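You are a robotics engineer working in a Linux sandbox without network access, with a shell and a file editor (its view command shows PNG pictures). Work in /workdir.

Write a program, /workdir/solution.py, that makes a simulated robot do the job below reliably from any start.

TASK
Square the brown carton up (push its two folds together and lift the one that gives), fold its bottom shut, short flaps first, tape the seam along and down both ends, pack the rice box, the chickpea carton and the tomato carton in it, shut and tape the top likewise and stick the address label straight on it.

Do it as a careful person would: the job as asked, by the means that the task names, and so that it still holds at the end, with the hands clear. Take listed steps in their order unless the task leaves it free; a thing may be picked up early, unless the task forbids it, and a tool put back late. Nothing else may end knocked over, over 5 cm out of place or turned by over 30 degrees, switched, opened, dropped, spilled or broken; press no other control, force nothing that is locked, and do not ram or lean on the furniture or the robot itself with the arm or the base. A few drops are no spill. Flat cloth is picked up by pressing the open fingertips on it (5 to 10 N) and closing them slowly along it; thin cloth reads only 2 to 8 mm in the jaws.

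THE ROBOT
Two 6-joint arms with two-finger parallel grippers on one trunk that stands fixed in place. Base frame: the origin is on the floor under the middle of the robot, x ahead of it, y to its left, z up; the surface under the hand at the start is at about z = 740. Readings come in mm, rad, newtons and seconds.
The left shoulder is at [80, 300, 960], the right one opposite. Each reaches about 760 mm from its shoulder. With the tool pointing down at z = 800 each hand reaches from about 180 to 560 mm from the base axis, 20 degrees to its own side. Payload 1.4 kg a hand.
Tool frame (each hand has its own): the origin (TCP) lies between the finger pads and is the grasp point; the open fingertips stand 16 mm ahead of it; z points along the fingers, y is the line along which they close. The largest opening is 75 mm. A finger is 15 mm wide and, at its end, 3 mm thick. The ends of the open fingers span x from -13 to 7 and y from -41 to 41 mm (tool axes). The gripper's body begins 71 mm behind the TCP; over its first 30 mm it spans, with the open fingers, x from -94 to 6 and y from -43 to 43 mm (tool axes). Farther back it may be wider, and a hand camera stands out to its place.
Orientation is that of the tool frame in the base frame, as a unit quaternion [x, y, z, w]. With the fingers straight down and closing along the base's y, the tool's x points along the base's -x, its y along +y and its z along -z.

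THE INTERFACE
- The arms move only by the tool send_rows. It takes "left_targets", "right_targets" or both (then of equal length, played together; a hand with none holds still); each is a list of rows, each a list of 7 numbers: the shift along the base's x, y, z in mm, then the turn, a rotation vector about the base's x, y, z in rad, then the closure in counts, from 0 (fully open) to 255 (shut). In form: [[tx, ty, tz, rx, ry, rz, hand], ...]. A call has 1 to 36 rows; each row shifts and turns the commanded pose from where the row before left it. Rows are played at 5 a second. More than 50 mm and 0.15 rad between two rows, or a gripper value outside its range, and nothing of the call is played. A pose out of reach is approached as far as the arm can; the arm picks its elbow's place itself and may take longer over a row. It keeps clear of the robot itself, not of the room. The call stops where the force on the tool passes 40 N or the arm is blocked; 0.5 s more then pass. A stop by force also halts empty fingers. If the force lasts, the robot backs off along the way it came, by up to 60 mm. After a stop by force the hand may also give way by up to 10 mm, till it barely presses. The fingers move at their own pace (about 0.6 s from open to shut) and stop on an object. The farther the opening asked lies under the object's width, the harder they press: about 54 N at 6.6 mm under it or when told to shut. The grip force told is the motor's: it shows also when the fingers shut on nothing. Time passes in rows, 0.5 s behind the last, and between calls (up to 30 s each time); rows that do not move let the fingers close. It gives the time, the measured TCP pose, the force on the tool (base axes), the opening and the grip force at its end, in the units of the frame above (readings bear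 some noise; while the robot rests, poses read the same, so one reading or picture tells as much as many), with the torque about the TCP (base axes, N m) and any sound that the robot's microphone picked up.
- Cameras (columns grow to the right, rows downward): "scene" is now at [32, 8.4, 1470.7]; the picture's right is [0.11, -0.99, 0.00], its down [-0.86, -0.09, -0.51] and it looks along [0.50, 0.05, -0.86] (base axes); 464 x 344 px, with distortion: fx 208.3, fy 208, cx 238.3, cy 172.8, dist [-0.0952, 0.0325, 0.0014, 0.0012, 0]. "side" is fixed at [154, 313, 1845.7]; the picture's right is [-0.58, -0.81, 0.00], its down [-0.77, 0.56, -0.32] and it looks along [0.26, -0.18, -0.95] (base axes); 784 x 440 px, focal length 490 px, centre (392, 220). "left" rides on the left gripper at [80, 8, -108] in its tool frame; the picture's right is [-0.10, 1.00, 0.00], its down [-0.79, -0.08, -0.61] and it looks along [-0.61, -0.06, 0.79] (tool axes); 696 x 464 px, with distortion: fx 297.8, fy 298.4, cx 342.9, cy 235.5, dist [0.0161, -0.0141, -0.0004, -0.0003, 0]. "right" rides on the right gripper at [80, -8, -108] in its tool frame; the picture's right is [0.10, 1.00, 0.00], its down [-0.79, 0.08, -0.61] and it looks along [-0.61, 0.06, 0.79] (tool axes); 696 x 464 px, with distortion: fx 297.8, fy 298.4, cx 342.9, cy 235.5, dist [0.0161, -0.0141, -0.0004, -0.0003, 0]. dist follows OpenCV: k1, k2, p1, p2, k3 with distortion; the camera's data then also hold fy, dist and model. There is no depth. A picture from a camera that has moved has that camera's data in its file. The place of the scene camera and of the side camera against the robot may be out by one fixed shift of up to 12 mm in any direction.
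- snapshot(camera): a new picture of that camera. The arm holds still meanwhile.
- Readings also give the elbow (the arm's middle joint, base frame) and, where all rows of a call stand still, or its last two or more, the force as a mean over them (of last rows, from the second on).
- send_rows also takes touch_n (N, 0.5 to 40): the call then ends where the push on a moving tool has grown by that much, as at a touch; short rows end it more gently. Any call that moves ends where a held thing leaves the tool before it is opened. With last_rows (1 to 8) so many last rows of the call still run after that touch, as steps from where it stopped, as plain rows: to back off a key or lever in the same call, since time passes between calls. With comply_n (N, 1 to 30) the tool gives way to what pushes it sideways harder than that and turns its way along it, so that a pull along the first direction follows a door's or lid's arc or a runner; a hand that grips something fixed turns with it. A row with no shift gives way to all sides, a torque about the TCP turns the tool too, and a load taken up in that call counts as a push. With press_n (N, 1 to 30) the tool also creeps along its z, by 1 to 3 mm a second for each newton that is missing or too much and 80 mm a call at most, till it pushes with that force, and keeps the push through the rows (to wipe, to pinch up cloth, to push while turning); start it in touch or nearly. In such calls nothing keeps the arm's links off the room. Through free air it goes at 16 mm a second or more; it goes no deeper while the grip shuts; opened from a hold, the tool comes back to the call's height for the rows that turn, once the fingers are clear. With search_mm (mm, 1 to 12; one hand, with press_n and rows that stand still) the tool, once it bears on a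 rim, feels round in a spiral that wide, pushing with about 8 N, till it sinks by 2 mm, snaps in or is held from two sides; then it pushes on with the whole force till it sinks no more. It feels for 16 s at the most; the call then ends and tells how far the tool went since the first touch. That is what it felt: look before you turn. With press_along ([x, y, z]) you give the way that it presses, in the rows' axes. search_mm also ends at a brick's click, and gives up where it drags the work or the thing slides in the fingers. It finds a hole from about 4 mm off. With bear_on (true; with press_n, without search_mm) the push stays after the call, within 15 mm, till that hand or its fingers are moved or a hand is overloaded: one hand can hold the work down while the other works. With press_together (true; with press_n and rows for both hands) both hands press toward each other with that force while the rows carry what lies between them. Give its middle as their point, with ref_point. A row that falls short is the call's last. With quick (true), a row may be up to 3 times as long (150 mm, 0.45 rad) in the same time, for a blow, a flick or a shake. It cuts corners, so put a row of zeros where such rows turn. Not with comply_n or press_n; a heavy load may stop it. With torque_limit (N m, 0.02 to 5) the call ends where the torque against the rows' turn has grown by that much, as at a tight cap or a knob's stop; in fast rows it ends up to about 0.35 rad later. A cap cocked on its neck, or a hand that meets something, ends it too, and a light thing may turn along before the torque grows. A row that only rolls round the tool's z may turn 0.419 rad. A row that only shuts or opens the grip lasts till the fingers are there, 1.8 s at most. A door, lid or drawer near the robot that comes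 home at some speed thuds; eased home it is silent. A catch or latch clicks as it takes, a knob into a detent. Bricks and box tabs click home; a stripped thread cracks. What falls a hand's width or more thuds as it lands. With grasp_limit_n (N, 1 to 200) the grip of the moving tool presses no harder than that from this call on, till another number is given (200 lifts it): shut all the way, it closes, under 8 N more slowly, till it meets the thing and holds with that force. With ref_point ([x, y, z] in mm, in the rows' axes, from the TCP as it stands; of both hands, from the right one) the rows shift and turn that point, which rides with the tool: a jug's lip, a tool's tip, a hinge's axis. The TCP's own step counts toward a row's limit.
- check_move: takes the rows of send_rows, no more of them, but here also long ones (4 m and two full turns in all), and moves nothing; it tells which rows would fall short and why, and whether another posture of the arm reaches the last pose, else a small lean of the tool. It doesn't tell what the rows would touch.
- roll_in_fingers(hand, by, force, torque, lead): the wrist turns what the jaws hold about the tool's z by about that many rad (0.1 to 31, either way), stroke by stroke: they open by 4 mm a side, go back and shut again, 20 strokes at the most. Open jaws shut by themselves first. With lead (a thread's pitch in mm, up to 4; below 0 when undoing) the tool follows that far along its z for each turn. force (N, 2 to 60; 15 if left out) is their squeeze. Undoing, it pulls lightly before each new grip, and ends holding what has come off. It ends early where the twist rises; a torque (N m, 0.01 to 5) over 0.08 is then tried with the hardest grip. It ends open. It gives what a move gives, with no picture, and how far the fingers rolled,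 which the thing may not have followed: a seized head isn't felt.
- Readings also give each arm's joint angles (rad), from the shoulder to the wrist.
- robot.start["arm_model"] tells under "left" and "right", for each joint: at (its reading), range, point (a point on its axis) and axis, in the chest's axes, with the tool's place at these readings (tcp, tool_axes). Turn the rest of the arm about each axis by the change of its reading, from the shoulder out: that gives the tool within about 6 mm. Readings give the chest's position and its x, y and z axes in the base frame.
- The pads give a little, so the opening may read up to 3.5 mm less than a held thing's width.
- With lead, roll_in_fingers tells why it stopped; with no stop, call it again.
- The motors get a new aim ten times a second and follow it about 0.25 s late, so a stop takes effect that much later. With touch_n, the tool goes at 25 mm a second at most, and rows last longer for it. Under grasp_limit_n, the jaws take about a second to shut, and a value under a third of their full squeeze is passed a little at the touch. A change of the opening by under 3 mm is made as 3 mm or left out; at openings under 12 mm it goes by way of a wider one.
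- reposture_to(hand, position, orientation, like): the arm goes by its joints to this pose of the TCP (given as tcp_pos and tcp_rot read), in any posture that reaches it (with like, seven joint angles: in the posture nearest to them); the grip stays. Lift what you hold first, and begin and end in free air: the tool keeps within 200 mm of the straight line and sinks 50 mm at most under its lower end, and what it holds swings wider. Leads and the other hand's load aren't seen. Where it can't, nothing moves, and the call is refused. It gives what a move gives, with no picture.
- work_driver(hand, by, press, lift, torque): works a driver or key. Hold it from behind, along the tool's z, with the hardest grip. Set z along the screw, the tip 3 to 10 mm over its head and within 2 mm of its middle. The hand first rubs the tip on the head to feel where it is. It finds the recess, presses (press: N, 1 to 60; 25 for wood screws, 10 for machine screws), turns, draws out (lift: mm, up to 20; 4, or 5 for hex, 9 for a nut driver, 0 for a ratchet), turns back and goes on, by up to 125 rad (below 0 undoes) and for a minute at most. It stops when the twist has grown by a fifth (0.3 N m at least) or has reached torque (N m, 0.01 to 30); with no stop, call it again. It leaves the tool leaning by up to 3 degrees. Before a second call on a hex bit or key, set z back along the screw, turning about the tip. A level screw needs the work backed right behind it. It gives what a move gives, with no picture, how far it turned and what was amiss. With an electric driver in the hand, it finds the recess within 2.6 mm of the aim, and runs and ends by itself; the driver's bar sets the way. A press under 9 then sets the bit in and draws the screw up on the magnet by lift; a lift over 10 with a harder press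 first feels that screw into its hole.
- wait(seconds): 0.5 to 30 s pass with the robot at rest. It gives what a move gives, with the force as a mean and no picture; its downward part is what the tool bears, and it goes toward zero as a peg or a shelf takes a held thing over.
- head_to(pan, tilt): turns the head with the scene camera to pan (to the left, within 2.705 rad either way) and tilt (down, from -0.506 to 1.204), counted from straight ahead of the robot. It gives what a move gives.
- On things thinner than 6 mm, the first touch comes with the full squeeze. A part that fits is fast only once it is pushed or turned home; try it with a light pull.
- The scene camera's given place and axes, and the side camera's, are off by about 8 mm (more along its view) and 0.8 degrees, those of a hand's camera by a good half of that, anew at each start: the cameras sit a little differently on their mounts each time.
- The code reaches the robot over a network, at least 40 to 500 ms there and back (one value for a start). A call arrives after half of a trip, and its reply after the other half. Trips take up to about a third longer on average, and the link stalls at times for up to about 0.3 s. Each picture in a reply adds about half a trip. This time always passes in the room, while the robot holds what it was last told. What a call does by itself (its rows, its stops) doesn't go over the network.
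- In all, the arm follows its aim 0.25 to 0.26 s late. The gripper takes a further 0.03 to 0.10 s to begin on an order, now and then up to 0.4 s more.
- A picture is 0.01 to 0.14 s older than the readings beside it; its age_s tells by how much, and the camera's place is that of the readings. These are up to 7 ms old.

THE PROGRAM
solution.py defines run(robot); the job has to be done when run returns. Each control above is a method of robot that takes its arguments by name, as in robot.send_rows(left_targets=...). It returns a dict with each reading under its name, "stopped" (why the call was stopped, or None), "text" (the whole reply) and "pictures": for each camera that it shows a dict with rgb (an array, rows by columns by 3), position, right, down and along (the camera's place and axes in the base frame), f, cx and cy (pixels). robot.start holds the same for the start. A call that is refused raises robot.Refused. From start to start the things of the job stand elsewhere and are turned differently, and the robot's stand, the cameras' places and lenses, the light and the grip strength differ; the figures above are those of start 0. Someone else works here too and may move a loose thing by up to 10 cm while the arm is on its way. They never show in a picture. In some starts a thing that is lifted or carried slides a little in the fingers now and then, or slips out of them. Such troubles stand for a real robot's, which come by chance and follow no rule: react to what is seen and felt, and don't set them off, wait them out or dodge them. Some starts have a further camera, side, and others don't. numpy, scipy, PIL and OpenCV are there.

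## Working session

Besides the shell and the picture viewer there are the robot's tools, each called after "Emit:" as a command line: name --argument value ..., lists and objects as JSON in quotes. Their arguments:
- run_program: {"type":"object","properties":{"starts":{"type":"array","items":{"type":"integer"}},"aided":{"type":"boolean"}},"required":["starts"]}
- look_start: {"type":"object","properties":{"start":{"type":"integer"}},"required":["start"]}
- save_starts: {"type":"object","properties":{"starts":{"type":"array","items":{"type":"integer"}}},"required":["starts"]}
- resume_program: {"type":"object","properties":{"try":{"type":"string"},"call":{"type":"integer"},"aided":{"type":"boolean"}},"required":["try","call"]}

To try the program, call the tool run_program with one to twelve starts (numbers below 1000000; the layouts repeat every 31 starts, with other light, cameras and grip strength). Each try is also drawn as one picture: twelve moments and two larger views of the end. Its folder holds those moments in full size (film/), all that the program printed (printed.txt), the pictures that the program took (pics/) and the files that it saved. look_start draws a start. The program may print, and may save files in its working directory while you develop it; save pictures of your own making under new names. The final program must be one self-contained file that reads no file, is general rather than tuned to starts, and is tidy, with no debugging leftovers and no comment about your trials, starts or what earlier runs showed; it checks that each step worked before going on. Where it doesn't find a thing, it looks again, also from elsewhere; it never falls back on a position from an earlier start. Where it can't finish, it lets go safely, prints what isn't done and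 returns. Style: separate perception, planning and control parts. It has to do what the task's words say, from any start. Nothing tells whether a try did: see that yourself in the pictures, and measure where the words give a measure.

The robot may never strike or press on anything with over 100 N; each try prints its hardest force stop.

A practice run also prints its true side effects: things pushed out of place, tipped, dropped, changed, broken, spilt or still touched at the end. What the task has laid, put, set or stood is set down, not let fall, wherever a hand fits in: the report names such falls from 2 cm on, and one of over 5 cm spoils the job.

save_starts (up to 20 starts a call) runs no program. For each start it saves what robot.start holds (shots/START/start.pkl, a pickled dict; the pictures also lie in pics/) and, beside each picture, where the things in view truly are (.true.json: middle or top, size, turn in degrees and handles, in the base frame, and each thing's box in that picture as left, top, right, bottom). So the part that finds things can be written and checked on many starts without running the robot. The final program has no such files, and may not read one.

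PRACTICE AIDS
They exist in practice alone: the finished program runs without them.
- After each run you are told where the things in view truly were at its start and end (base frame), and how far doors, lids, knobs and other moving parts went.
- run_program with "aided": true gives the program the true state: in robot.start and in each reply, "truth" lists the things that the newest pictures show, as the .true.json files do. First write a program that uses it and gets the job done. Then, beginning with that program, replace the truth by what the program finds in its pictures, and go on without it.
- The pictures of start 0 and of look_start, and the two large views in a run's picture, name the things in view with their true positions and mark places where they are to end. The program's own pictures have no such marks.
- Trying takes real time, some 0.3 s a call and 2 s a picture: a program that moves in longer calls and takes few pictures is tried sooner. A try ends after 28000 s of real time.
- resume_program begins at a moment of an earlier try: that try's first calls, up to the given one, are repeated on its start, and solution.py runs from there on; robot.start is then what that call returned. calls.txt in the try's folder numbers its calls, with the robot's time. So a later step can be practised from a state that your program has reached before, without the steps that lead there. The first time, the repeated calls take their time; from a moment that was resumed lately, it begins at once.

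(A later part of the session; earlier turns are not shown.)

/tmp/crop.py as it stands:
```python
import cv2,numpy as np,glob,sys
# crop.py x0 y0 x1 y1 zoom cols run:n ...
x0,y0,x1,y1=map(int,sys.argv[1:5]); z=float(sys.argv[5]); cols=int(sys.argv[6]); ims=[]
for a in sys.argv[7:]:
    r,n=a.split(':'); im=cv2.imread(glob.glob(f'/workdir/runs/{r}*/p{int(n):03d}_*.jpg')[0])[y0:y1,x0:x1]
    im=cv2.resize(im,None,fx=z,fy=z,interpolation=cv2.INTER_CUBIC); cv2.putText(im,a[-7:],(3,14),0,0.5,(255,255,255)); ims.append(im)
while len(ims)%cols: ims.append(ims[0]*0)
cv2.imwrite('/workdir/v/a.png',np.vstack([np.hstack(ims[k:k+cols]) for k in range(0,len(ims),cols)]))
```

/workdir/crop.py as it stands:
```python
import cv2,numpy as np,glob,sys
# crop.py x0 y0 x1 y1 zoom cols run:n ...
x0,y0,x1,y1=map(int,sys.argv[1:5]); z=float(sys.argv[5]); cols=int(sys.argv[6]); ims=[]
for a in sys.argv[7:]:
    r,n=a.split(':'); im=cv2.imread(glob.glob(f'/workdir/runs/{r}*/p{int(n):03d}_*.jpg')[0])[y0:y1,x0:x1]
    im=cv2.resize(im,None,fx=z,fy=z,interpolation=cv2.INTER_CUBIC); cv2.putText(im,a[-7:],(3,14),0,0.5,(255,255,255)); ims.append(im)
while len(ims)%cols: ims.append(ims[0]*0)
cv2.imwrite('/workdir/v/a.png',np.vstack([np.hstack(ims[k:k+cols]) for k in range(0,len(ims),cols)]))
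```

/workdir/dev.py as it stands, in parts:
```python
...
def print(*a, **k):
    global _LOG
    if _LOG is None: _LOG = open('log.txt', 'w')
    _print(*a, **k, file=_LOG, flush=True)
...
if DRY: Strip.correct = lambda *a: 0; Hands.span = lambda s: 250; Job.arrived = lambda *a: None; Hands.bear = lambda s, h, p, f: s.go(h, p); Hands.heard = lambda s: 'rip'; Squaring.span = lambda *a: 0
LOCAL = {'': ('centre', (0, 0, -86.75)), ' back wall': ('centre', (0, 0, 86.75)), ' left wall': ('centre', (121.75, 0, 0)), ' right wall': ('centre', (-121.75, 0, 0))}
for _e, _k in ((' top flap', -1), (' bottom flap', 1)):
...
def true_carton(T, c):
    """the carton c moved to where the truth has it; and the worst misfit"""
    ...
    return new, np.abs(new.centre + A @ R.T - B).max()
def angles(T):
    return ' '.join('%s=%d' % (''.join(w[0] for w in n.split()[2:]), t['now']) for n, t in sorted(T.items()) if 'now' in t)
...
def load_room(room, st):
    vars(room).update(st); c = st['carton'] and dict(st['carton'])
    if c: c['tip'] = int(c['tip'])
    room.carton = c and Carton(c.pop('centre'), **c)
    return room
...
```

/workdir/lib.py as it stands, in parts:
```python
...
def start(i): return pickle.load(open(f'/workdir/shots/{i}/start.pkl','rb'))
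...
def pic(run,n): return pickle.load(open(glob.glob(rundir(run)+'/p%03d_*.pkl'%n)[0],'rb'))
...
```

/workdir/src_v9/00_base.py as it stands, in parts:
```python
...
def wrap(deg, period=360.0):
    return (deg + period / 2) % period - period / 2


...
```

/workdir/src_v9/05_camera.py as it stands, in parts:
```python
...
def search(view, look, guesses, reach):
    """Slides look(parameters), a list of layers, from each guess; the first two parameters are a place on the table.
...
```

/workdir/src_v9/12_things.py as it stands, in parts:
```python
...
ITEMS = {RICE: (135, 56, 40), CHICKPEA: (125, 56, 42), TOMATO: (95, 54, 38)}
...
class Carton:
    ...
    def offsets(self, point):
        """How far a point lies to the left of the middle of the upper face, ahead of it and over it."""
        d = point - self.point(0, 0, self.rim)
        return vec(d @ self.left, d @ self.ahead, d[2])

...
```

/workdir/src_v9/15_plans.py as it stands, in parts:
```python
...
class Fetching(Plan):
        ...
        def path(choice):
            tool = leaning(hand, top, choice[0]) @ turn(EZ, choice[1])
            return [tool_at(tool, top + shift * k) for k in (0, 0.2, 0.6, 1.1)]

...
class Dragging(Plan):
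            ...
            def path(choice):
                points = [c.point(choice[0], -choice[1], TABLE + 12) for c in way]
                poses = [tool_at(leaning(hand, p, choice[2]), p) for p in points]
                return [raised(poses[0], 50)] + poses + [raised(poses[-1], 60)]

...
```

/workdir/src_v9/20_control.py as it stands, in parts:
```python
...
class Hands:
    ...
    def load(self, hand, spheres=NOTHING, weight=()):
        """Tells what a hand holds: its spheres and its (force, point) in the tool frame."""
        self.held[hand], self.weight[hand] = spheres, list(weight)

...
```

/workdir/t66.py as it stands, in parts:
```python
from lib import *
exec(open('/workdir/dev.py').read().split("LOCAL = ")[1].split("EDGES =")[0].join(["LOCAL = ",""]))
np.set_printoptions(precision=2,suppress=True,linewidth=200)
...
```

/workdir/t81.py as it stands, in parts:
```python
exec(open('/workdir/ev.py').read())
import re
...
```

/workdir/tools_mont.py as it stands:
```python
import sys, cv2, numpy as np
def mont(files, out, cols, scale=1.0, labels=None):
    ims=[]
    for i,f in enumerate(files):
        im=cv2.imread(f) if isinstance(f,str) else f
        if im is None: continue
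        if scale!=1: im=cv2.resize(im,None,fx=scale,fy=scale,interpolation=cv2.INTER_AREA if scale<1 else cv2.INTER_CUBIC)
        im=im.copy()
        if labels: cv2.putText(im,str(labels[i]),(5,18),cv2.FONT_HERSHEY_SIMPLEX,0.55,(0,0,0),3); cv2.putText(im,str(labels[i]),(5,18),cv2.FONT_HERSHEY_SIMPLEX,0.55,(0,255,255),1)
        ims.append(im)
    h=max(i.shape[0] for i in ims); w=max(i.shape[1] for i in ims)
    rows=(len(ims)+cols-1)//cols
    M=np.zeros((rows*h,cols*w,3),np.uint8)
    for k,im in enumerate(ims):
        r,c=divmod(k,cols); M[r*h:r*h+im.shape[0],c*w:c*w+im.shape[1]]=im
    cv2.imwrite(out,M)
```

```bash
cd /workdir; grep -v picture runs/080_start238/log.txt | cut -c1-330; ls runs/080_start238/*.jpg | tr '\n' ' '
```

```text
=== MARK 82 step 3 stand it bottom up t 150
    plan Standing 0.43
 83 t155.3 | l [475 197 830] e[-2.8 1.7 2.6] r[0 -1 0] F[-1 -1 1] o59.6 
 84 t159.3 | r [463 -191 830] e[0. -0.5 -0.3] r[0 0 0] F[1 0 0] o59.8 
   moved=False tip 0 [471.7  18.3] 87.7 skew 12  (5190 0.75 0.93) (5192 0.75 0.93) ERR [ 3.1 18.6] -1.1 miss 22 bbf=0 btf=0 bw=105 fbf=0 ftf=0 lbf=0 ltf=0 lw=74 rbf=0
 86 t161.5 | l [474 167 830] e[-0.2 3.3 3. ] r[-1 -2 0] F[-2 5 3] o59.6 | r [465 -127 830] e[-0.3 -1.2 2.1] r[0 0 0] F[0 -1 1] o59.8 
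 87 t163.5 | l [474 164 832] e[0. 0. 0.] r[0 0 0] F[-7 13 6] o59.6 | r [465 -120 832] e[0. 0. 0.] r[0 0 0] F[-1 -5 1] o59.8 
    {'': [470, 23, 742], 'inside': 0, 'left wall': [473, 145, 829], 'back wall': [470, 23, 915]} bbf=0 btf=0 bw=90 fbf=0 ftf=0 lbf=0 ltf=0 lw=89 rbf=0 rtf=0 [-0.084, 1.009, 0.0, 1.834, -0.456, 0.148, 1.237]
 89 t165.0 | l [478 160 855] e[0. 0. 0.] r[0 0 0] F[2 9 -1] o59.3 | r [462 -122 862] e[0. 0. 0.] r[0 0 0] F[-2 -10  1] o59.8 
    {'': [459, 18, 767], 'inside': 0, 'left wall': [476, 141, 851], 'back wall': [478, 21, 940]} bbf=0 btf=0 bw=90 fbf=0 ftf=0 lbf=0 ltf=0 lw=90 rbf=0 [-0.075, 0.913, 0.0, 1.855, -0.302, 0.204, 1.269]
 91 t166.4 | l [469 155 892] e[0. 0. 0.] r[0 0 0] F[1 12 -3] o59.3 | r [454 -126 901] e[0. 0. 0.] r[0 0 0] F[-2 -11  0] o59.8 
    {'': [421, 14, 813], 'inside': 0, 'left wall': [468, 137, 892], 'right wall': [450, -106, 889], 'back wall': [497, 16, 969]} bbf=0 btf=0 bw=86 fbf=0 lbf=0 ltf=0 lw=93 rbf=0 rtf=0 rw=93 [-0.066, 0.798, 0.0, 1.799, 0.209, 0.243, 1.269]
 93 t167.9 | l [460 151 918] e[0. 0. 0.] r[0 0 0] F[0 11 0] o59.3 | r [452 -132 926] e[0. 0. 0.] r[0 0 0] F[-4 -11  1] o59.8 
    {'': [389, 11, 856], 'inside': 0, 'left wall': [461, 132, 923], 'right wall': [441, -111, 910], 'back wall': [513, 10, 977]} bbf=0 btf=0 bw=84 fbf=0 lbf=0 ltf=0 lw=95 rbf=0 rtf=0 rw=95 [-0.056, 0.754, 0.0, 1.73, 0.616, 0.264, 1.33]
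 95 t169.3 | l [451 147 921] e[0. 0. 0.] r[0 0 0] F[2 10 -2] o59.3 | r [447 -136 925] e[0. 0. 0.] r[0 0 0] F[-3 -9 0] o59.8 
    {'': [363, 8, 881], 'inside': 0, 'left wall': [456, 127, 928], 'right wall': [429, -115, 907], 'back wall': [521, 4, 953]} bbf=0 btf=0 bw=83 fbf=0 lbf=0 ltf=0 lw=96 rbf=0 rtf=0 rw=96 [-0.047, 0.784, 0.0, 1.682, 0.895, 0.269, 1.421]
 97 t170.9 | l [445 142 902] e[0. 0. 0.] r[0 0 0] F[0 10 0] o59.6 | r [441 -140 904] e[0. 0. 0.] r[0 0 0] F[-2 -11  0] o59.8 
    {'': [348, 6, 892], 'inside': 0, 'left wall': [454, 122, 912], 'right wall': [415, -117, 886], 'back wall': [521, -1, 906]} bbf=0 btf=0 bw=82 fbf=0 lbf=0 ltf=0 lw=97 rbf=0 rtf=0 rw=97 [-0.038, 0.887, 0.0, 1.618, 1.147, 0.264, 1.484]
 99 t172.3 | l [445 141 881] e[0. 0. 0.] r[0 0 0] F[1 11 1] o59.6 | r [444 -141 889] e[0. 0. 0.] r[0 0 0] F[-2 -10  4] o59.8 
    {'': [348, 3, 883], 'inside': 0, 'left wall': [455, 121, 891], 'right wall': [416, -119, 876], 'back wall': [522, -1, 883]} bbf=0 btf=1 bw=81 fbf=0 ftf=0 lbf=0 ltf=0 lw=98 rbf=0 rw=98 [-0.035, 0.963, 0.0, 1.609, 1.155, 0.23, 1.504]
101 t173.3 | l [445 142 877] e[0. 0. 0.] r[0 0 0] F[0 12 2] o59.6 | r [445 -141 887] e[0. 0. 0.] r[0 0 0] F[-3 -9 5] o60.0 
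    {'': [349, 3, 882], 'inside': 0, 'right wall': [417, -119, 876], 'left wall': [455, 121, 888], 'back wall': [523, 0, 882]} bbf=0 btf=1 bw=81 fbf=0 ftf=0 lbf=0 ltf=0 lw=98 rbf=0 rw=98 [-0.035, 0.974, 0.0, 1.604, 1.152, 0.23, 1.501]
   spans [253 251 251 251 251 251 251 251]
103 t175.4 | l [436 177 878] e[-5.7 -7.2 -1.9] r[1 0 -2] F[0 0 0] o59.6 | r [436 -177 878] e[-4.4  4.8 -11.3] r[-3 0 2] F[0 1 0] o59.8 
     faces 90 0.64 0.01 -0.0
     faces 0 0.59 0.0 -0.0
   C=0 tip 90 [430.6  -0.6] 83.3 skew -5  (6212 0.80 0.97) (5886 0.85 0.69) ERR [ 5.2 -1.8] -1.9 miss 6 bbf=0 btf=0 bw=85 ftf=1 lbf=0 ltf=0 lw=94 rbf=0 rtf=0 rw=94
=== MARK 104 step 4 end t 175
runs/080_start238/p085_scene.jpg runs/080_start238/p088_scene.jpg runs/080_start238/p090_scene.jpg runs/080_start238/p092_scene.jpg runs/080_start238/p094_scene.jpg runs/080_start238/p096_scene.jpg runs/080_start238/p098_scene.jpg runs/080_start238/p100_scene.jpg runs/080_start238/p102_scene.jpg runs/080_start238/p104_scene.jpg 
```

```bash
cd /workdir; awk '/MARK .* step 12/{f=1} f' runs/079_start222/log.txt | grep -v "faces" | sed 's/ r\[[^]]*\] F/ F/g; s/bbf=[0-9]* //; s/fbf=[0-9]* //; s/[lr]bf=[0-9]* //g; s/[lrb]w=[0-9]*//g' | cut -c1-190 | head -70
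```

```text
=== MARK 376 step 12 shut the top t 821
    plan Creasing 1.0
377 t827.5 | l [431 202 862] e[-0.  0.8 -1.5] F[-1 0 1] o0.0 
378 t832.7 | r [442 -182 863] e[-1. -0.5 -1. ] F[-1 0 0] o0.9 
379 picture scene
   moved=False tip 270 [423.8  10.8] 87.5   (6401 0.79 0.87) (6401 0.79 0.87) ERR [1.8 3. ] -0.2 miss 2 btf=1  ftf=-1 ltf=-52  rtf=-44 
    plan Folding 0.76
380 t837.8 | l [425 82 856] e[3. -3.9 5.9] F[0 -1 3] o0.0 | r [447 -61 856] e[0.9 -1.9 3.4] F[-2 -2 5] o0.9 
381 t839.0 | r [447 -61 845] e[1.5 2. 5.2] F[-2 -1 3] o0.8 
382 t840.5 | r [428 -82 823] e[17.9 19.3 19.7] F[-2 1 13] o0.8 
383 t841.8 | r [428 -82 821] e[18.7 20.2 20.9] F[-1 0 14] o0.8 
384 t845.4 | l [426 135 795] e[33.3 -68.9 17.6] F[-3 -16 22] o0.0 
385 picture scene
   peek [-3.3 -1.1] 0.3 tilt 90 btf=0 ftf=-1 ltf=126  rtf=97 
386 t849.3 | l [425 91 949] e[-0.6 -1.3 0.3] F[-1 -1 -1] o0.0 
387 t853.0 | l [284 -2 919] e[0.7 -0.2 1.7] F[0 0 1] o0.0 
388 t854.1 | l [307 -3 919] e[-0.4 0.4 -1.2] F[-1 1 0] o0.0 
389 t856.7 | l [376 -1 885] e[-13.7  5.5 -11.7] F[-6 0 2] o0.0 | r [415 -82 819] e[19. 26. 21.2] F[0 3 15] o0.8 
390 picture scene
   peek [-12.3  43.7] -11.8 tilt 90 btf=3  ftf=-1 ltf=73 rtf=97 
391 t859.3 | r [435 -152 950] e[-0.7 1.6 -1.3] F[0 0 -1] o0.9 
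392 t860.9 | l [373  2 842] e[14.6 -10.7 22.4] F[-8 5 16] o0.0 
393 t862.2 | l [361 12 828] e[25.3 -19.9 34.4] F[-6 1 20] o0.0 
394 t863.4 | l [361 12 835] e[1.1 0.5 0.7] F[-1 2 0] o0.0 
395 picture scene
   peek [-23.7  75.7] -11.3 tilt 90 btf=1  ltf=73  rtf=87 
396 t865.8 | l [383 -6 943] e[-1.2 0.6 -2.8] F[0 0 -2] o0.0 
397 t873.1 | l [135 565 990] e[1.3 0.2 1.7] F[0 0 -2] o0.0 
398 t878.3 | r [135 -565 990] e[3.4 -1.1 1.2] F[1 -2 1] o0.9 
399 picture scene
   C=0 tip 270 [502.7 -12.4] 73.9  (50.0, 0.0) (4550 0.82 0.79)  
!!! Failure('the carton has slid from under the fingertips')
400 picture scene
   C=0 tip 270 [502.7 -12.4] 73.9  (40.0, 0.0) (4557 0.81 0.79)  
    plan Folding 0.99
401 t885.1 | l [437 94 933] e[-0.3 5. -1.6] F[2 3 0] o0.0 
402 picture scene
   moved=True tip 270 [496.2 -22.4] 78.2  (40.0, 0.0) (4737 0.85 0.86) (4738 0.85 0.89) ERR [0.7 3. ] -0.1 miss 2 btf=2  ftf=-1 ltf=73  rtf=87
403 t891.1 | l [135 565 990] e[-1.5 -5.7 2.1] F[0 0 0] o0.0 
404 picture scene
   C=0 tip 270 [496.4 -22.4] 78.3  (40.0, 0.0) (4611 0.81 0.81)  
    plan Folding 0.99
405 t898.0 | l [423 78 933] e[2.8 5.9 -2.4] F[-1 3 1] o0.0 
406 picture scene
   moved=True tip 270 [494.6 -31.7] 83.4  (40.0, 0.0) (4729 0.87 0.81) (4738 0.87 0.88) ERR [2.  4.3] 1.9 miss 2 btf=2  ftf=-1 ltf=73  rtf=87
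407 t904.7 | l [135 565 990] e[-0.8 -5.3 1.3] F[0 1 0] o0.0 
408 picture scene
   C=0 tip 270 [493.3 -34.2] 81.4  (40.0, 0.0) (4709 0.82 0.78)  
    plan Folding 0.99
409 t911.3 | l [415 62 933] e[-1.3 6.9 -1.3] F[-1 4 0] o0.0 
410 t914.3 | l [460 60 849] e[6.2 -13.1 10.8] F[0 0 6] o0.0 
411 t915.6 | l [450 68 840] e[16.1 -20.7 16.4] F[0 -1 8] o0.0 
412 t916.8 | l [450 68 840] e[15.9 -20.8 16.5] F[0 0 8] o0.0 
413 picture scene
   peek [-19.5   0.2] 4.3 tilt 90 btf=2  ftf=-1 ltf=118  rtf=86
414 t919.1 | l [468 54 937] e[-0.4 -8.6 1. ] F[0 0 0] o0.0 
415 t924.9 | l [135 565 990] e[-1.5 3.2 0.6] F[0 0 1] o0.0 
416 picture scene
   C=0 tip 270 [492.3 -51.8] 86.1  (50.0, 0.0) (4721 0.83 0.77)  
    plan Carrying 1.0
417 t930.5 | l [500 122 812] e[1.8 -1.1 -1.4] F[-2 0 0] o0.0 
418 t934.8 | r [476 -225 812] e[-2.5 -2.4 0.3] F[-1 0 0] o0.9 
419 picture scene
   moved=False tip 270 [492.  -51.3] 86.1  (50.0, 0.0) (4759 0.83 0.76) (4759 0.83 0.76) ERR [1.5 2.5] 0.5 miss 2 btf=2  ltf=73  rtf=86 
420 t936.8 | l [498 92 812] e[-0.4 0.  1.2] F[-1 1 -1] o0.0 | r [478 -195 812] e[1.2 2.4 -0.4] F[1 0 0] o0.9 
421 t939.0 | l [499 78 810] e[0. 0. 0.] F[0 5 2] o0.0 | r [483 -182 806] e[0. 0. 0.] F[-2 -9 2] o0.5 
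422 t940.6 | l [492 63 818] e[0. 0. 0.] F[2 8 0] o0.0 | r [481 -196 816] e[0. 0. 0.] F[-1 -4 -2] o0.5 
423 t942.2 | l [471 27 820] e[0. 0. 0.] F[3 11 4] o0.0 | r [480 -228 816] e[0. 0. 0.] F[2 -7 0] o0.4 
424 t943.7 | l [462 19 802] e[0. 0. 0.] F[-1 13 6] o0.0 | r [481 -236 804] e[0. 0. 0.] F[-1 -8 4] o0.5 
425 t944.7 | l [461 19 801] e[0. 0. 0.] F[1 10 2] o0.0 | r [481 -236 802] e[0. 0. 0.] F[1 -8 4] o0.6 
```

```bash
cd /workdir; awk '/MARK .* step 9/{f=1} /MARK .* step 12/{f=0} f' runs/079_start222/log.txt | grep "rests\|share\|saw\|MARK\|!!!\|picture \(left\|right\)\|TOUCH" | cut -c1-120; python3 crop.py 150 90 310 240 3 3 079_start222:379 079_start222:385 079_start222:390
```

```text
=== MARK 315 step 9 pack the rice box t 703
   saw rice [427 395 -96] [0.72] ERR [ 1.3  0.3 -0. ] 1
319 picture left
   saw rice [434 402 -97] [0.87, 0.93] ERR [7.6 7.4 2.7] 1
321 picture left
   saw rice [432 403 -97] [0.87, 0.9] ERR [5.6 8.4 2.4] 1
330 t732.7 | l [451 -24 785] e[0. 0. 0.] r[0 0 0] F[-1 1 -3] o56.6 TOUCH1l
   rests 3.8446385995998753
334 picture left
   share rice box 0.147
=== MARK 336 step 10 pack the chickpea carton t 745
   saw chic [318 299 -91] [0.73] ERR [ 0.3 -1.4 -0. ] 0
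340 picture left
   saw chic [320 305 -89] [0.85, 0.91] ERR [1.6 4.9 2.9] 1
342 picture left
   saw chic [319 304 -89] [0.84, 0.9] ERR [0.5 4.5 2.5] 1
350 t770.7 | l [390 -23 795] e[0. 0. 0.] r[0 0 0] F[-2 1 -1] o56.5 the left forearm leant on something, up to 9 N ; TOUC
   rests 11.09589847002951
354 picture left
   share chickpea carton 0.139
=== MARK 356 step 11 pack the tomato carton t 783
   saw toma [ 338 -519  -46] [0.8] ERR [ 0.9  2.8 -0. ] -4
360 picture right
   saw toma [ 339 -519  -45] [0.91, 0.93] ERR [ 1.6  3.1 -1.4] -3
362 picture right
   saw toma [ 340 -518  -45] [0.91, 0.93] ERR [ 3.2  3.8 -1.3] -2
370 t809.3 | r [420 -21 818] e[0. 0. 0.] r[0 0 0] F[2 0 1] o53.7 TOUCH1r
   rests 1.7999999999999545
374 picture right
   share tomato carton 0.167
```

View /workdir/v/a.png

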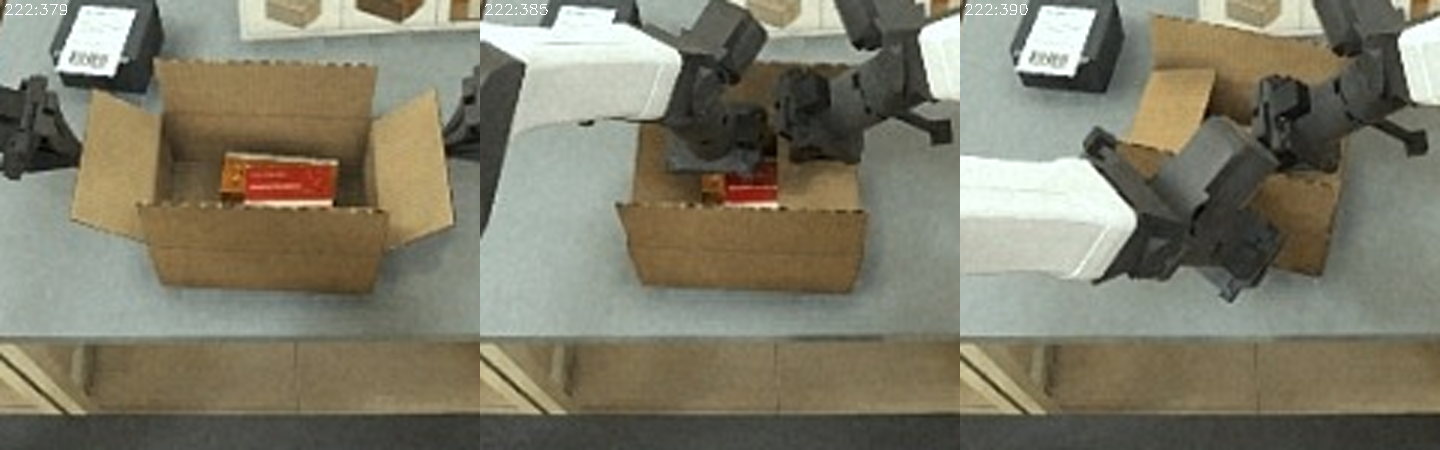

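```bash
cd /workdir; cat > t82.py <<'E'
exec(open('/workdir/ev.py').read())
import re
src=open('/workdir/dev.py').read(); exec(src[src.index('LOCAL = {'):src.index('def angles')])
for r in sorted(glob.glob('/workdir/runs/07[5679]*')):
    L=open(r+'/log.txt').read()
    m=re.search(r'MARK (\d+) step 12',L); m0=re.search(r'MARK (\d+) step 9',L)
    if not m or not m0: continue
    out=r[-3:]; seen={}
    for f in sorted(glob.glob(r+'/p*.pkl')):
        n=int(os.path.basename(f)[1:4])
        if not int(m0[1])<n<int(m[1])+5: continue
        d=pickle.load(open(f,'rb')); c=load_room(d['room']).carton; c2=true_carton(d['truth'],c)[0]
        for name in ITEMS:
            t=d['truth'].get(name)
            if t and c2 and abs(c2.offsets(np.array(t['centre']))[0])<100:
                o=c2.offsets(np.array(t['centre'])); seen[name]='%s end %3d ac %3d yaw %3d z %d'%(name[:2],o[0]+ITEMS[name][0]/2,o[1],wrap(t['yaw']-c2.psi,180),t['centre'][2]-740)
    pk=re.search(r'peek.*ltf=(\d+)',L[m.start():])
    print(out,' | '.join(seen.values()),'ltf',pk and pk[1], re.findall(r'rests (-?\d+)',L[m0.start():m.start()]), 'leant' in L[m0.start():m.start()])
E
python3 t82.py;  python3 crop.py 0 0 696 464 0.7 3 079_start222:334 079_start222:354 079_start222:374
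```

```text
157 ri end  45 ac  41 yaw   0 z 27 | ch end  40 ac -39 yaw   1 z 28 | to end   7 ac   4 yaw   0 z 68 ltf 172 ['7', '6', '2'] False
209 ri end  33 ac  44 yaw   0 z 27 | ch end  29 ac -39 yaw   0 z 28 | to end  24 ac   3 yaw   0 z 67 ltf 171 ['-0', '2', '-3'] False
210 ri end  39 ac  43 yaw  -1 z 27 | ch end  23 ac -40 yaw  -1 z 28 | to end  10 ac   0 yaw  -2 z 68 ltf 171 ['-5', '3', '-1'] False
211 ri end  43 ac  41 yaw   1 z 27 | ch end  42 ac -38 yaw   2 z 28 | to end  11 ac   5 yaw   0 z 67 ltf 172 ['4', '4', '2'] False
212 ri end  34 ac  39 yaw   3 z 27 | ch end  29 ac -40 yaw   1 z 28 | to end   8 ac   4 yaw   0 z 67 ltf 172 ['-3', '1', '1'] False
213 ri end  38 ac  39 yaw   0 z 27 | ch end  33 ac -36 yaw   2 z 28 | to end  -2 ac   3 yaw  -1 z 68 ltf 172 ['11', '8', '1'] True
215 ri end  45 ac  46 yaw  -1 z 27 | ch end  33 ac -28 yaw  -1 z 28 | to end  13 ac   7 yaw   0 z 68 ltf 172 ['10', '3', '6'] True
216 ri end  28 ac  40 yaw   0 z 27 | ch end  25 ac -42 yaw   0 z 28 | to end   9 ac   4 yaw   0 z 67 ltf 172 ['0', '3', '0'] False
217 ri end  36 ac  44 yaw   0 z 27 | ch end  26 ac -40 yaw  -1 z 28 | to end  15 ac   3 yaw   4 z 67 ltf 172 ['0', '3', '2'] False
219 ri end  40 ac  43 yaw  -1 z 27 | ch end  41 ac -38 yaw   1 z 28 | to end   2 ac   3 yaw  -1 z 68 ltf 172 ['8', '6', '3'] False
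220 ri end  41 ac  41 yaw  -2 z 27 | ch end  37 ac -36 yaw  -2 z 28 | to end  16 ac  -1 yaw  -3 z 68 ltf 172 ['5', '6', '-1'] False
221 ri end  37 ac  43 yaw  -4 z 27 | ch end  29 ac -38 yaw  -2 z 28 | to end  10 ac   3 yaw   2 z 67 ltf 172 ['12', '4', '2'] False
222 ri end  53 ac  41 yaw  -3 z 27 | ch end  42 ac -30 yaw   0 z 28 | to end  22 ac   0 yaw   3 z 68 ltf 126 ['3', '11', '1'] True
225 ri end  35 ac  43 yaw  -2 z 27 | ch end  29 ac -41 yaw  -1 z 28 | to end   9 ac   1 yaw   0 z 67 ltf 172 ['0', '0', '4'] False
238 ri end  49 ac  41 yaw   0 z 27 | ch end  44 ac -35 yaw   0 z 28 | to end  27 ac   4 yaw   2 z 68 ltf 172 ['9', '8', '-3'] False
```

View /workdir/v/a.png

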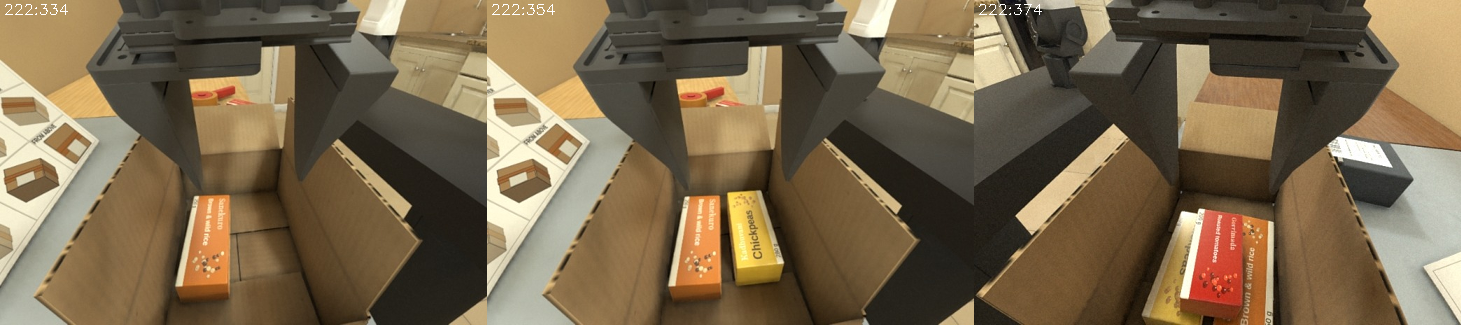

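```bash
cd /workdir; awk '/MARK .* step 13/{f=1} f' runs/079_start221/log.txt | grep -v "faces" | sed 's/ r\[[^]]*\] F/ F/g; s/bbf=[0-9]* //; s/fbf=[0-9]* //; s/[lr]bf=[0-9]* //g; s/[lrb]w=[0-9]*//g' | cut -c1-230 | head -70
```

```text
=== MARK 409 step 13 tape the top t 856
    plan Carrying 1.0
410 t861.5 | l [456 169 812] e[-0.8 0.2 1.8] F[0 0 1] o0.0 
411 t866.0 | r [445 -178 812] e[-2.9 -1.9 1.5] F[-2 1 0] o0.0 
412 picture scene
   moved=False tip 270 [454.5  -5.1] 88.1  (50.0, 50.0) (4061 0.80 0.85) (4061 0.80 0.85) ERR [-1.6 -2.7] -0.2 miss 2 btf=49 ftf=50 ltf=95  rtf=88 
413 t867.9 | l [455 139 812] e[-1.2 0.3 -2.4] F[1 0 1] o0.0 | r [446 -148 812] e[0.5 2.4 0.2] F[-1 0 1] o0.0 
414 t869.9 | l [457 130 803] e[0. 0. 0.] F[-2 9 3] o0.0 | r [450 -135 806] e[0. 0. 0.] F[0 -7 2] o0.0 
415 t871.4 | l [458 108 811] e[0. 0. 0.] F[1 9 0] o0.0 | r [456 -156 816] e[0. 0. 0.] F[0 -5 0] o0.0 
416 t873.0 | l [456 58 812] e[0. 0. 0.] F[0 12 4] o0.0 | r [468 -204 816] e[0. 0. 0.] F[-1 -8 -2] o0.0 
417 t874.4 | l [453 22 802] e[0. 0. 0.] F[0 10 2] o0.0 | r [479 -239 808] e[0. 0. 0.] F[0 -6 1] o0.0 
418 t875.7 | l [454 22 794] e[0. 0. 0.] F[-3 13 6] o0.0 | r [480 -238 800] e[0. 0. 0.] F[0 -8 0] o0.0 
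   spans [242 241 239 239 239]
419 t878.0 | l [441 61 812] e[-6.2 -17.1 10.6] F[1 0 -1] o0.0 | r [474 -285 812] e[-9.7 15.4 6.8] F[0 0 0] o0.0 
420 picture scene
   C=0 tip 270 [ 460.  -106.8] 95.0  (50.0, 50.0) (4138 0.82 0.91) ERR [-2.2  2.1] -0.4 miss 3 btf=49  ftf=50 ltf=95  rtf=88 
421 t883.8 | l [135 565 990] e[-1.5 0.4 -0.3] F[0 0 -1] o0.0 
422 t887.7 | r [135 -565 990] e[-0.2 0.3 -0.8] F[0 0 0] o0.0 
423 picture scene
   saw tape [ 437 -600   39] [0.75] ERR [-2.8 11.7 -0. ] 1
424 picture scene
   C=0 tip 270 [ 460.  -106.4] 95.1  (50.0, 50.0) (4029 0.79 0.90)  
    plan Taking 1.0
425 t892.0 | r [413 -642 839] e[2.8 -3.7 1.5] F[-2 2 0] o59.6 
426 picture right
   saw tape [ 442 -622   36] [0.79, 0.88] ERR [  2.4 -10.1   2.9] -2
427 t893.7 | r [416 -662 815] e[0.2 2.5 0.5] F[0 1 0] o59.6 
428 picture right
   saw tape [ 442 -623   35] [0.79, 0.92] ERR [  1.8 -11.1   3.1] -2
429 t895.6 | r [415 -663 767] e[-2.2 1.9 -0.4] F[-2 2 1] o59.6 
430 t897.5 | r [415 -663 767] e[-1.3 1.1 -0.1] F[0 0 2] o21.8 
431 t899.0 | r [420 -660 843] e[-4. -0.7 -3.7] F[1 -2 -4] o21.8 
    plan Taping 0.87
432 t901.1 | r [488 -637 851] e[0. 0. 0.] F[0 -1 1] o0.0 stopped in row 7 (right hand): the held thing left the tool; the commanded pose is now the measured one
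!!! Dropped('the right hand lost what it held')
433 t902.6 | r [482 -634 905] e[1.4 0.2 -1.5] F[0 2 -2] o0.0 
434 t905.4 | r [135 -565 990] e[0.9 -1.5 3.9] F[-1 0 0] o0.0 
435 picture scene
   saw tape [ 488 -624   51] [0.71] ERR [-4.7 11.4 -0. ] 1
436 picture scene
   C=0 tip 270 [ 459.9 -106.2] 95.1  (50.0, 50.0) (4025 0.79 0.90)  
437 picture scene
   saw tape [ 488 -624   51] [0.72] ERR [-4.7 11.3 -0. ] 1
    plan Fetching 0.58
438 t913.0 | r [503 -589 864] e[-1.9 3.2 1.7] F[1 0 0] o0.0 
439 t914.3 | r [503 -589 834] e[0.5 -0.7 -2.8] F[1 0 0] o0.0 
440 t916.0 | r [504 -590 817] e[0. 0. 0.] F[-1 0 0] o0.0 TOUCH1r
441 t917.5 | r [494 -576 802] e[7.7 -12.3 11.5] F[-1 1 10] o0.0 
442 t920.6 | r [463 -490 799] e[18.5 -31.3 12.3] F[2 -4 16] o0.0 
443 t922.2 | r [481 -522 881] e[-0.7 -0.3 -3.8] F[3 -1 0] o0.0 
444 t926.9 | r [135 -565 990] e[-0.6 1.8 0.3] F[1 0 1] o0.0 
445 picture scene
   saw tape [ 477 -571   51] [0.72] ERR [-3.9 10.4 -0. ] 1
446 picture scene
   C=0 tip 270 [ 459.9 -106.3] 95.2  (50.0, 50.0) (4020 0.79 0.89)  
    plan Taking 0.45
447 t931.1 | r [462 -616 839] e[1.3 -0.7 0.2] F[2 -2 0] o59.9 
448 picture right
   saw tape [ 484 -591   47] [0.78, 0.87] ERR [  3.3 -10.1   3.2] -2
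449 t932.7 | r [466 -636 815] e[0.8 -0.2 0.7] F[-1 1 1] o59.9 
450 picture right
   saw tape [ 483 -591   47] [0.78, 0.8] ERR [ 2.4 -9.9  1.7] -2
451 t934.7 | r [465 -636 766] e[-0.7 -0.1 2.1] F[0 0 0] o59.9 
452 t936.8 | r [465 -636 766] e[0.1 -0.8 1.2] F[2 -2 0] o21.8 
453 t938.3 | r [469 -631 841] e[-6.8 -4.5 -3.7] F[-1 1 -4] o21.8 
    plan Taping 0.87
454 t944.9 | r [614 -448 976] e[0. 0. 0.] F[0 0 0] o0.0 stopped in row 28 (right hand): the held thing left the tool; the commanded pose is now the measured one
!!! Dropped('the right hand lost what it held')
455 t946.1 | r [594 -448 1014] e[0.1 0.6 -0.5] F[1 0 0] o0.0 
456 t949.5 | r [135 -565 990] e[-3.5 1.  1.5] F[1 0 -1] o0.0 
```

```bash
cd /workdir; awk '/^456 /{f=1} f' runs/079_start221/log.txt | cut -c1-150 | head -14; python3 - <<'E'
exec(open('/workdir/lib.py').read())
for n in (457,458,459): 
    try: print(n,pic('079_start221',n)['truth'].get('red tape gun'))
    except Exception as e: print(e)
E
python3 crop.py 0 0 464 344 1.7 2 079_start221:457 079_start221:458; grep -h "lost what" -B1 runs/07[5679]*/log.txt | grep "left the tool" | cut -c1-140
```

```text
456 t949.5 | r [135 -565 990] e[-3.5 1.  1.5] r[0 0 0] F[1 0 -1] o0.0 
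457 picture scene
   saw tape [ 853 -816  103] [0.06] 
459 picture scene
   saw tape [ 948 -394   -8] [0.14] 
461 picture scene
   saw tape [ 775 -425 -162] [0.4] 
463 picture scene
   C=0 tip 270 [ 459.9 -106.5] 95.1  (50.0, 50.0) (4024 0.79 0.90)  
464 picture scene
   saw tape [ 860 -809  123] [0.07] 
466 picture scene
   saw tape [ 948 -394   -8] [0.14] 
468 picture scene
457 None
list index out of range
459 None
 28 t 56.7 | r [540 -461 833] e[0. 0. 0.] r[0 0 0] F[-1 0 0] o43.1 stopped in row 9 (right hand): the held thing left the tool; the commande
304 t711.8 | l [479 369 833] e[0. 0. 0.] r[0 0 0] F[0 -1 0] o24.4 stopped in row 3 (left hand): the held thing left the tool; the commanded 
338 t780.4 | l [344 301 836] e[0. 0. 0.] r[0 0 0] F[0 1 -1] o34.4 stopped in row 3 (left hand): the held thing left the tool; the commanded 
432 t901.1 | r [488 -637 851] e[0. 0. 0.] r[0 0 0] F[0 -1 1] o0.0 stopped in row 7 (right hand): the held thing left the tool; the commanded
454 t944.9 | r [614 -448 976] e[0. 0. 0.] r[0 0 0] F[0 0 0] o0.0 stopped in row 28 (right hand): the held thing left the tool; the commanded
 27 t 50.9 | r [455 -399 838] e[0. 0. 0.] r[0 0 0] F[0 0 0] o0.0 stopped in row 3 (right hand): the held thing left the tool; the commanded 
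387 t765.5 | r [415 -351 932] e[0. 0. 0.] r[0 0 0] F[1 0 0] o15.0 heard: thud ; stopped in row 8 (right hand): the held thing left the tool;
402 t788.0 | r [467 -332 949] e[0. 0. 0.] r[0 0 0] F[1 0 0] o14.5 heard: thud ; stopped in row 16 (right hand): the held thing left the toolTraceback (most recent call last):
  File "/workdir/crop.py", line 5, in <module>
    r,n=a.split(':'); im=cv2.imread(glob.glob(f'/workdir/runs/{r}*/p{int(n):03d}_*.jpg')[0])[y0:y1,x0:x1]
                                    ~~~~~~~~~~~~~~~~~~~~~~~~~~~~~~~~~~~~~~~~~~~~~~~~~~~~^^^
IndexError: list index out of range
```

View /workdir/v/a.png

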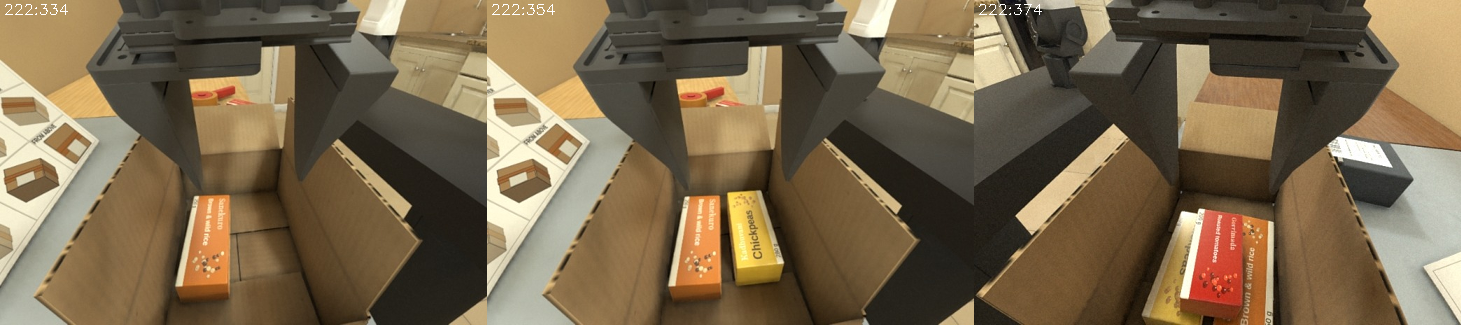

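```bash
cd /workdir; python3 crop.py 0 0 464 344 1.7 2 079_start221:457 079_start221:461; python3 - <<'E'
exec(open('/workdir/lib.py').read())
print(pic('079_start221',461)['truth'].get('red tape gun'))
E
```

```text
None
```

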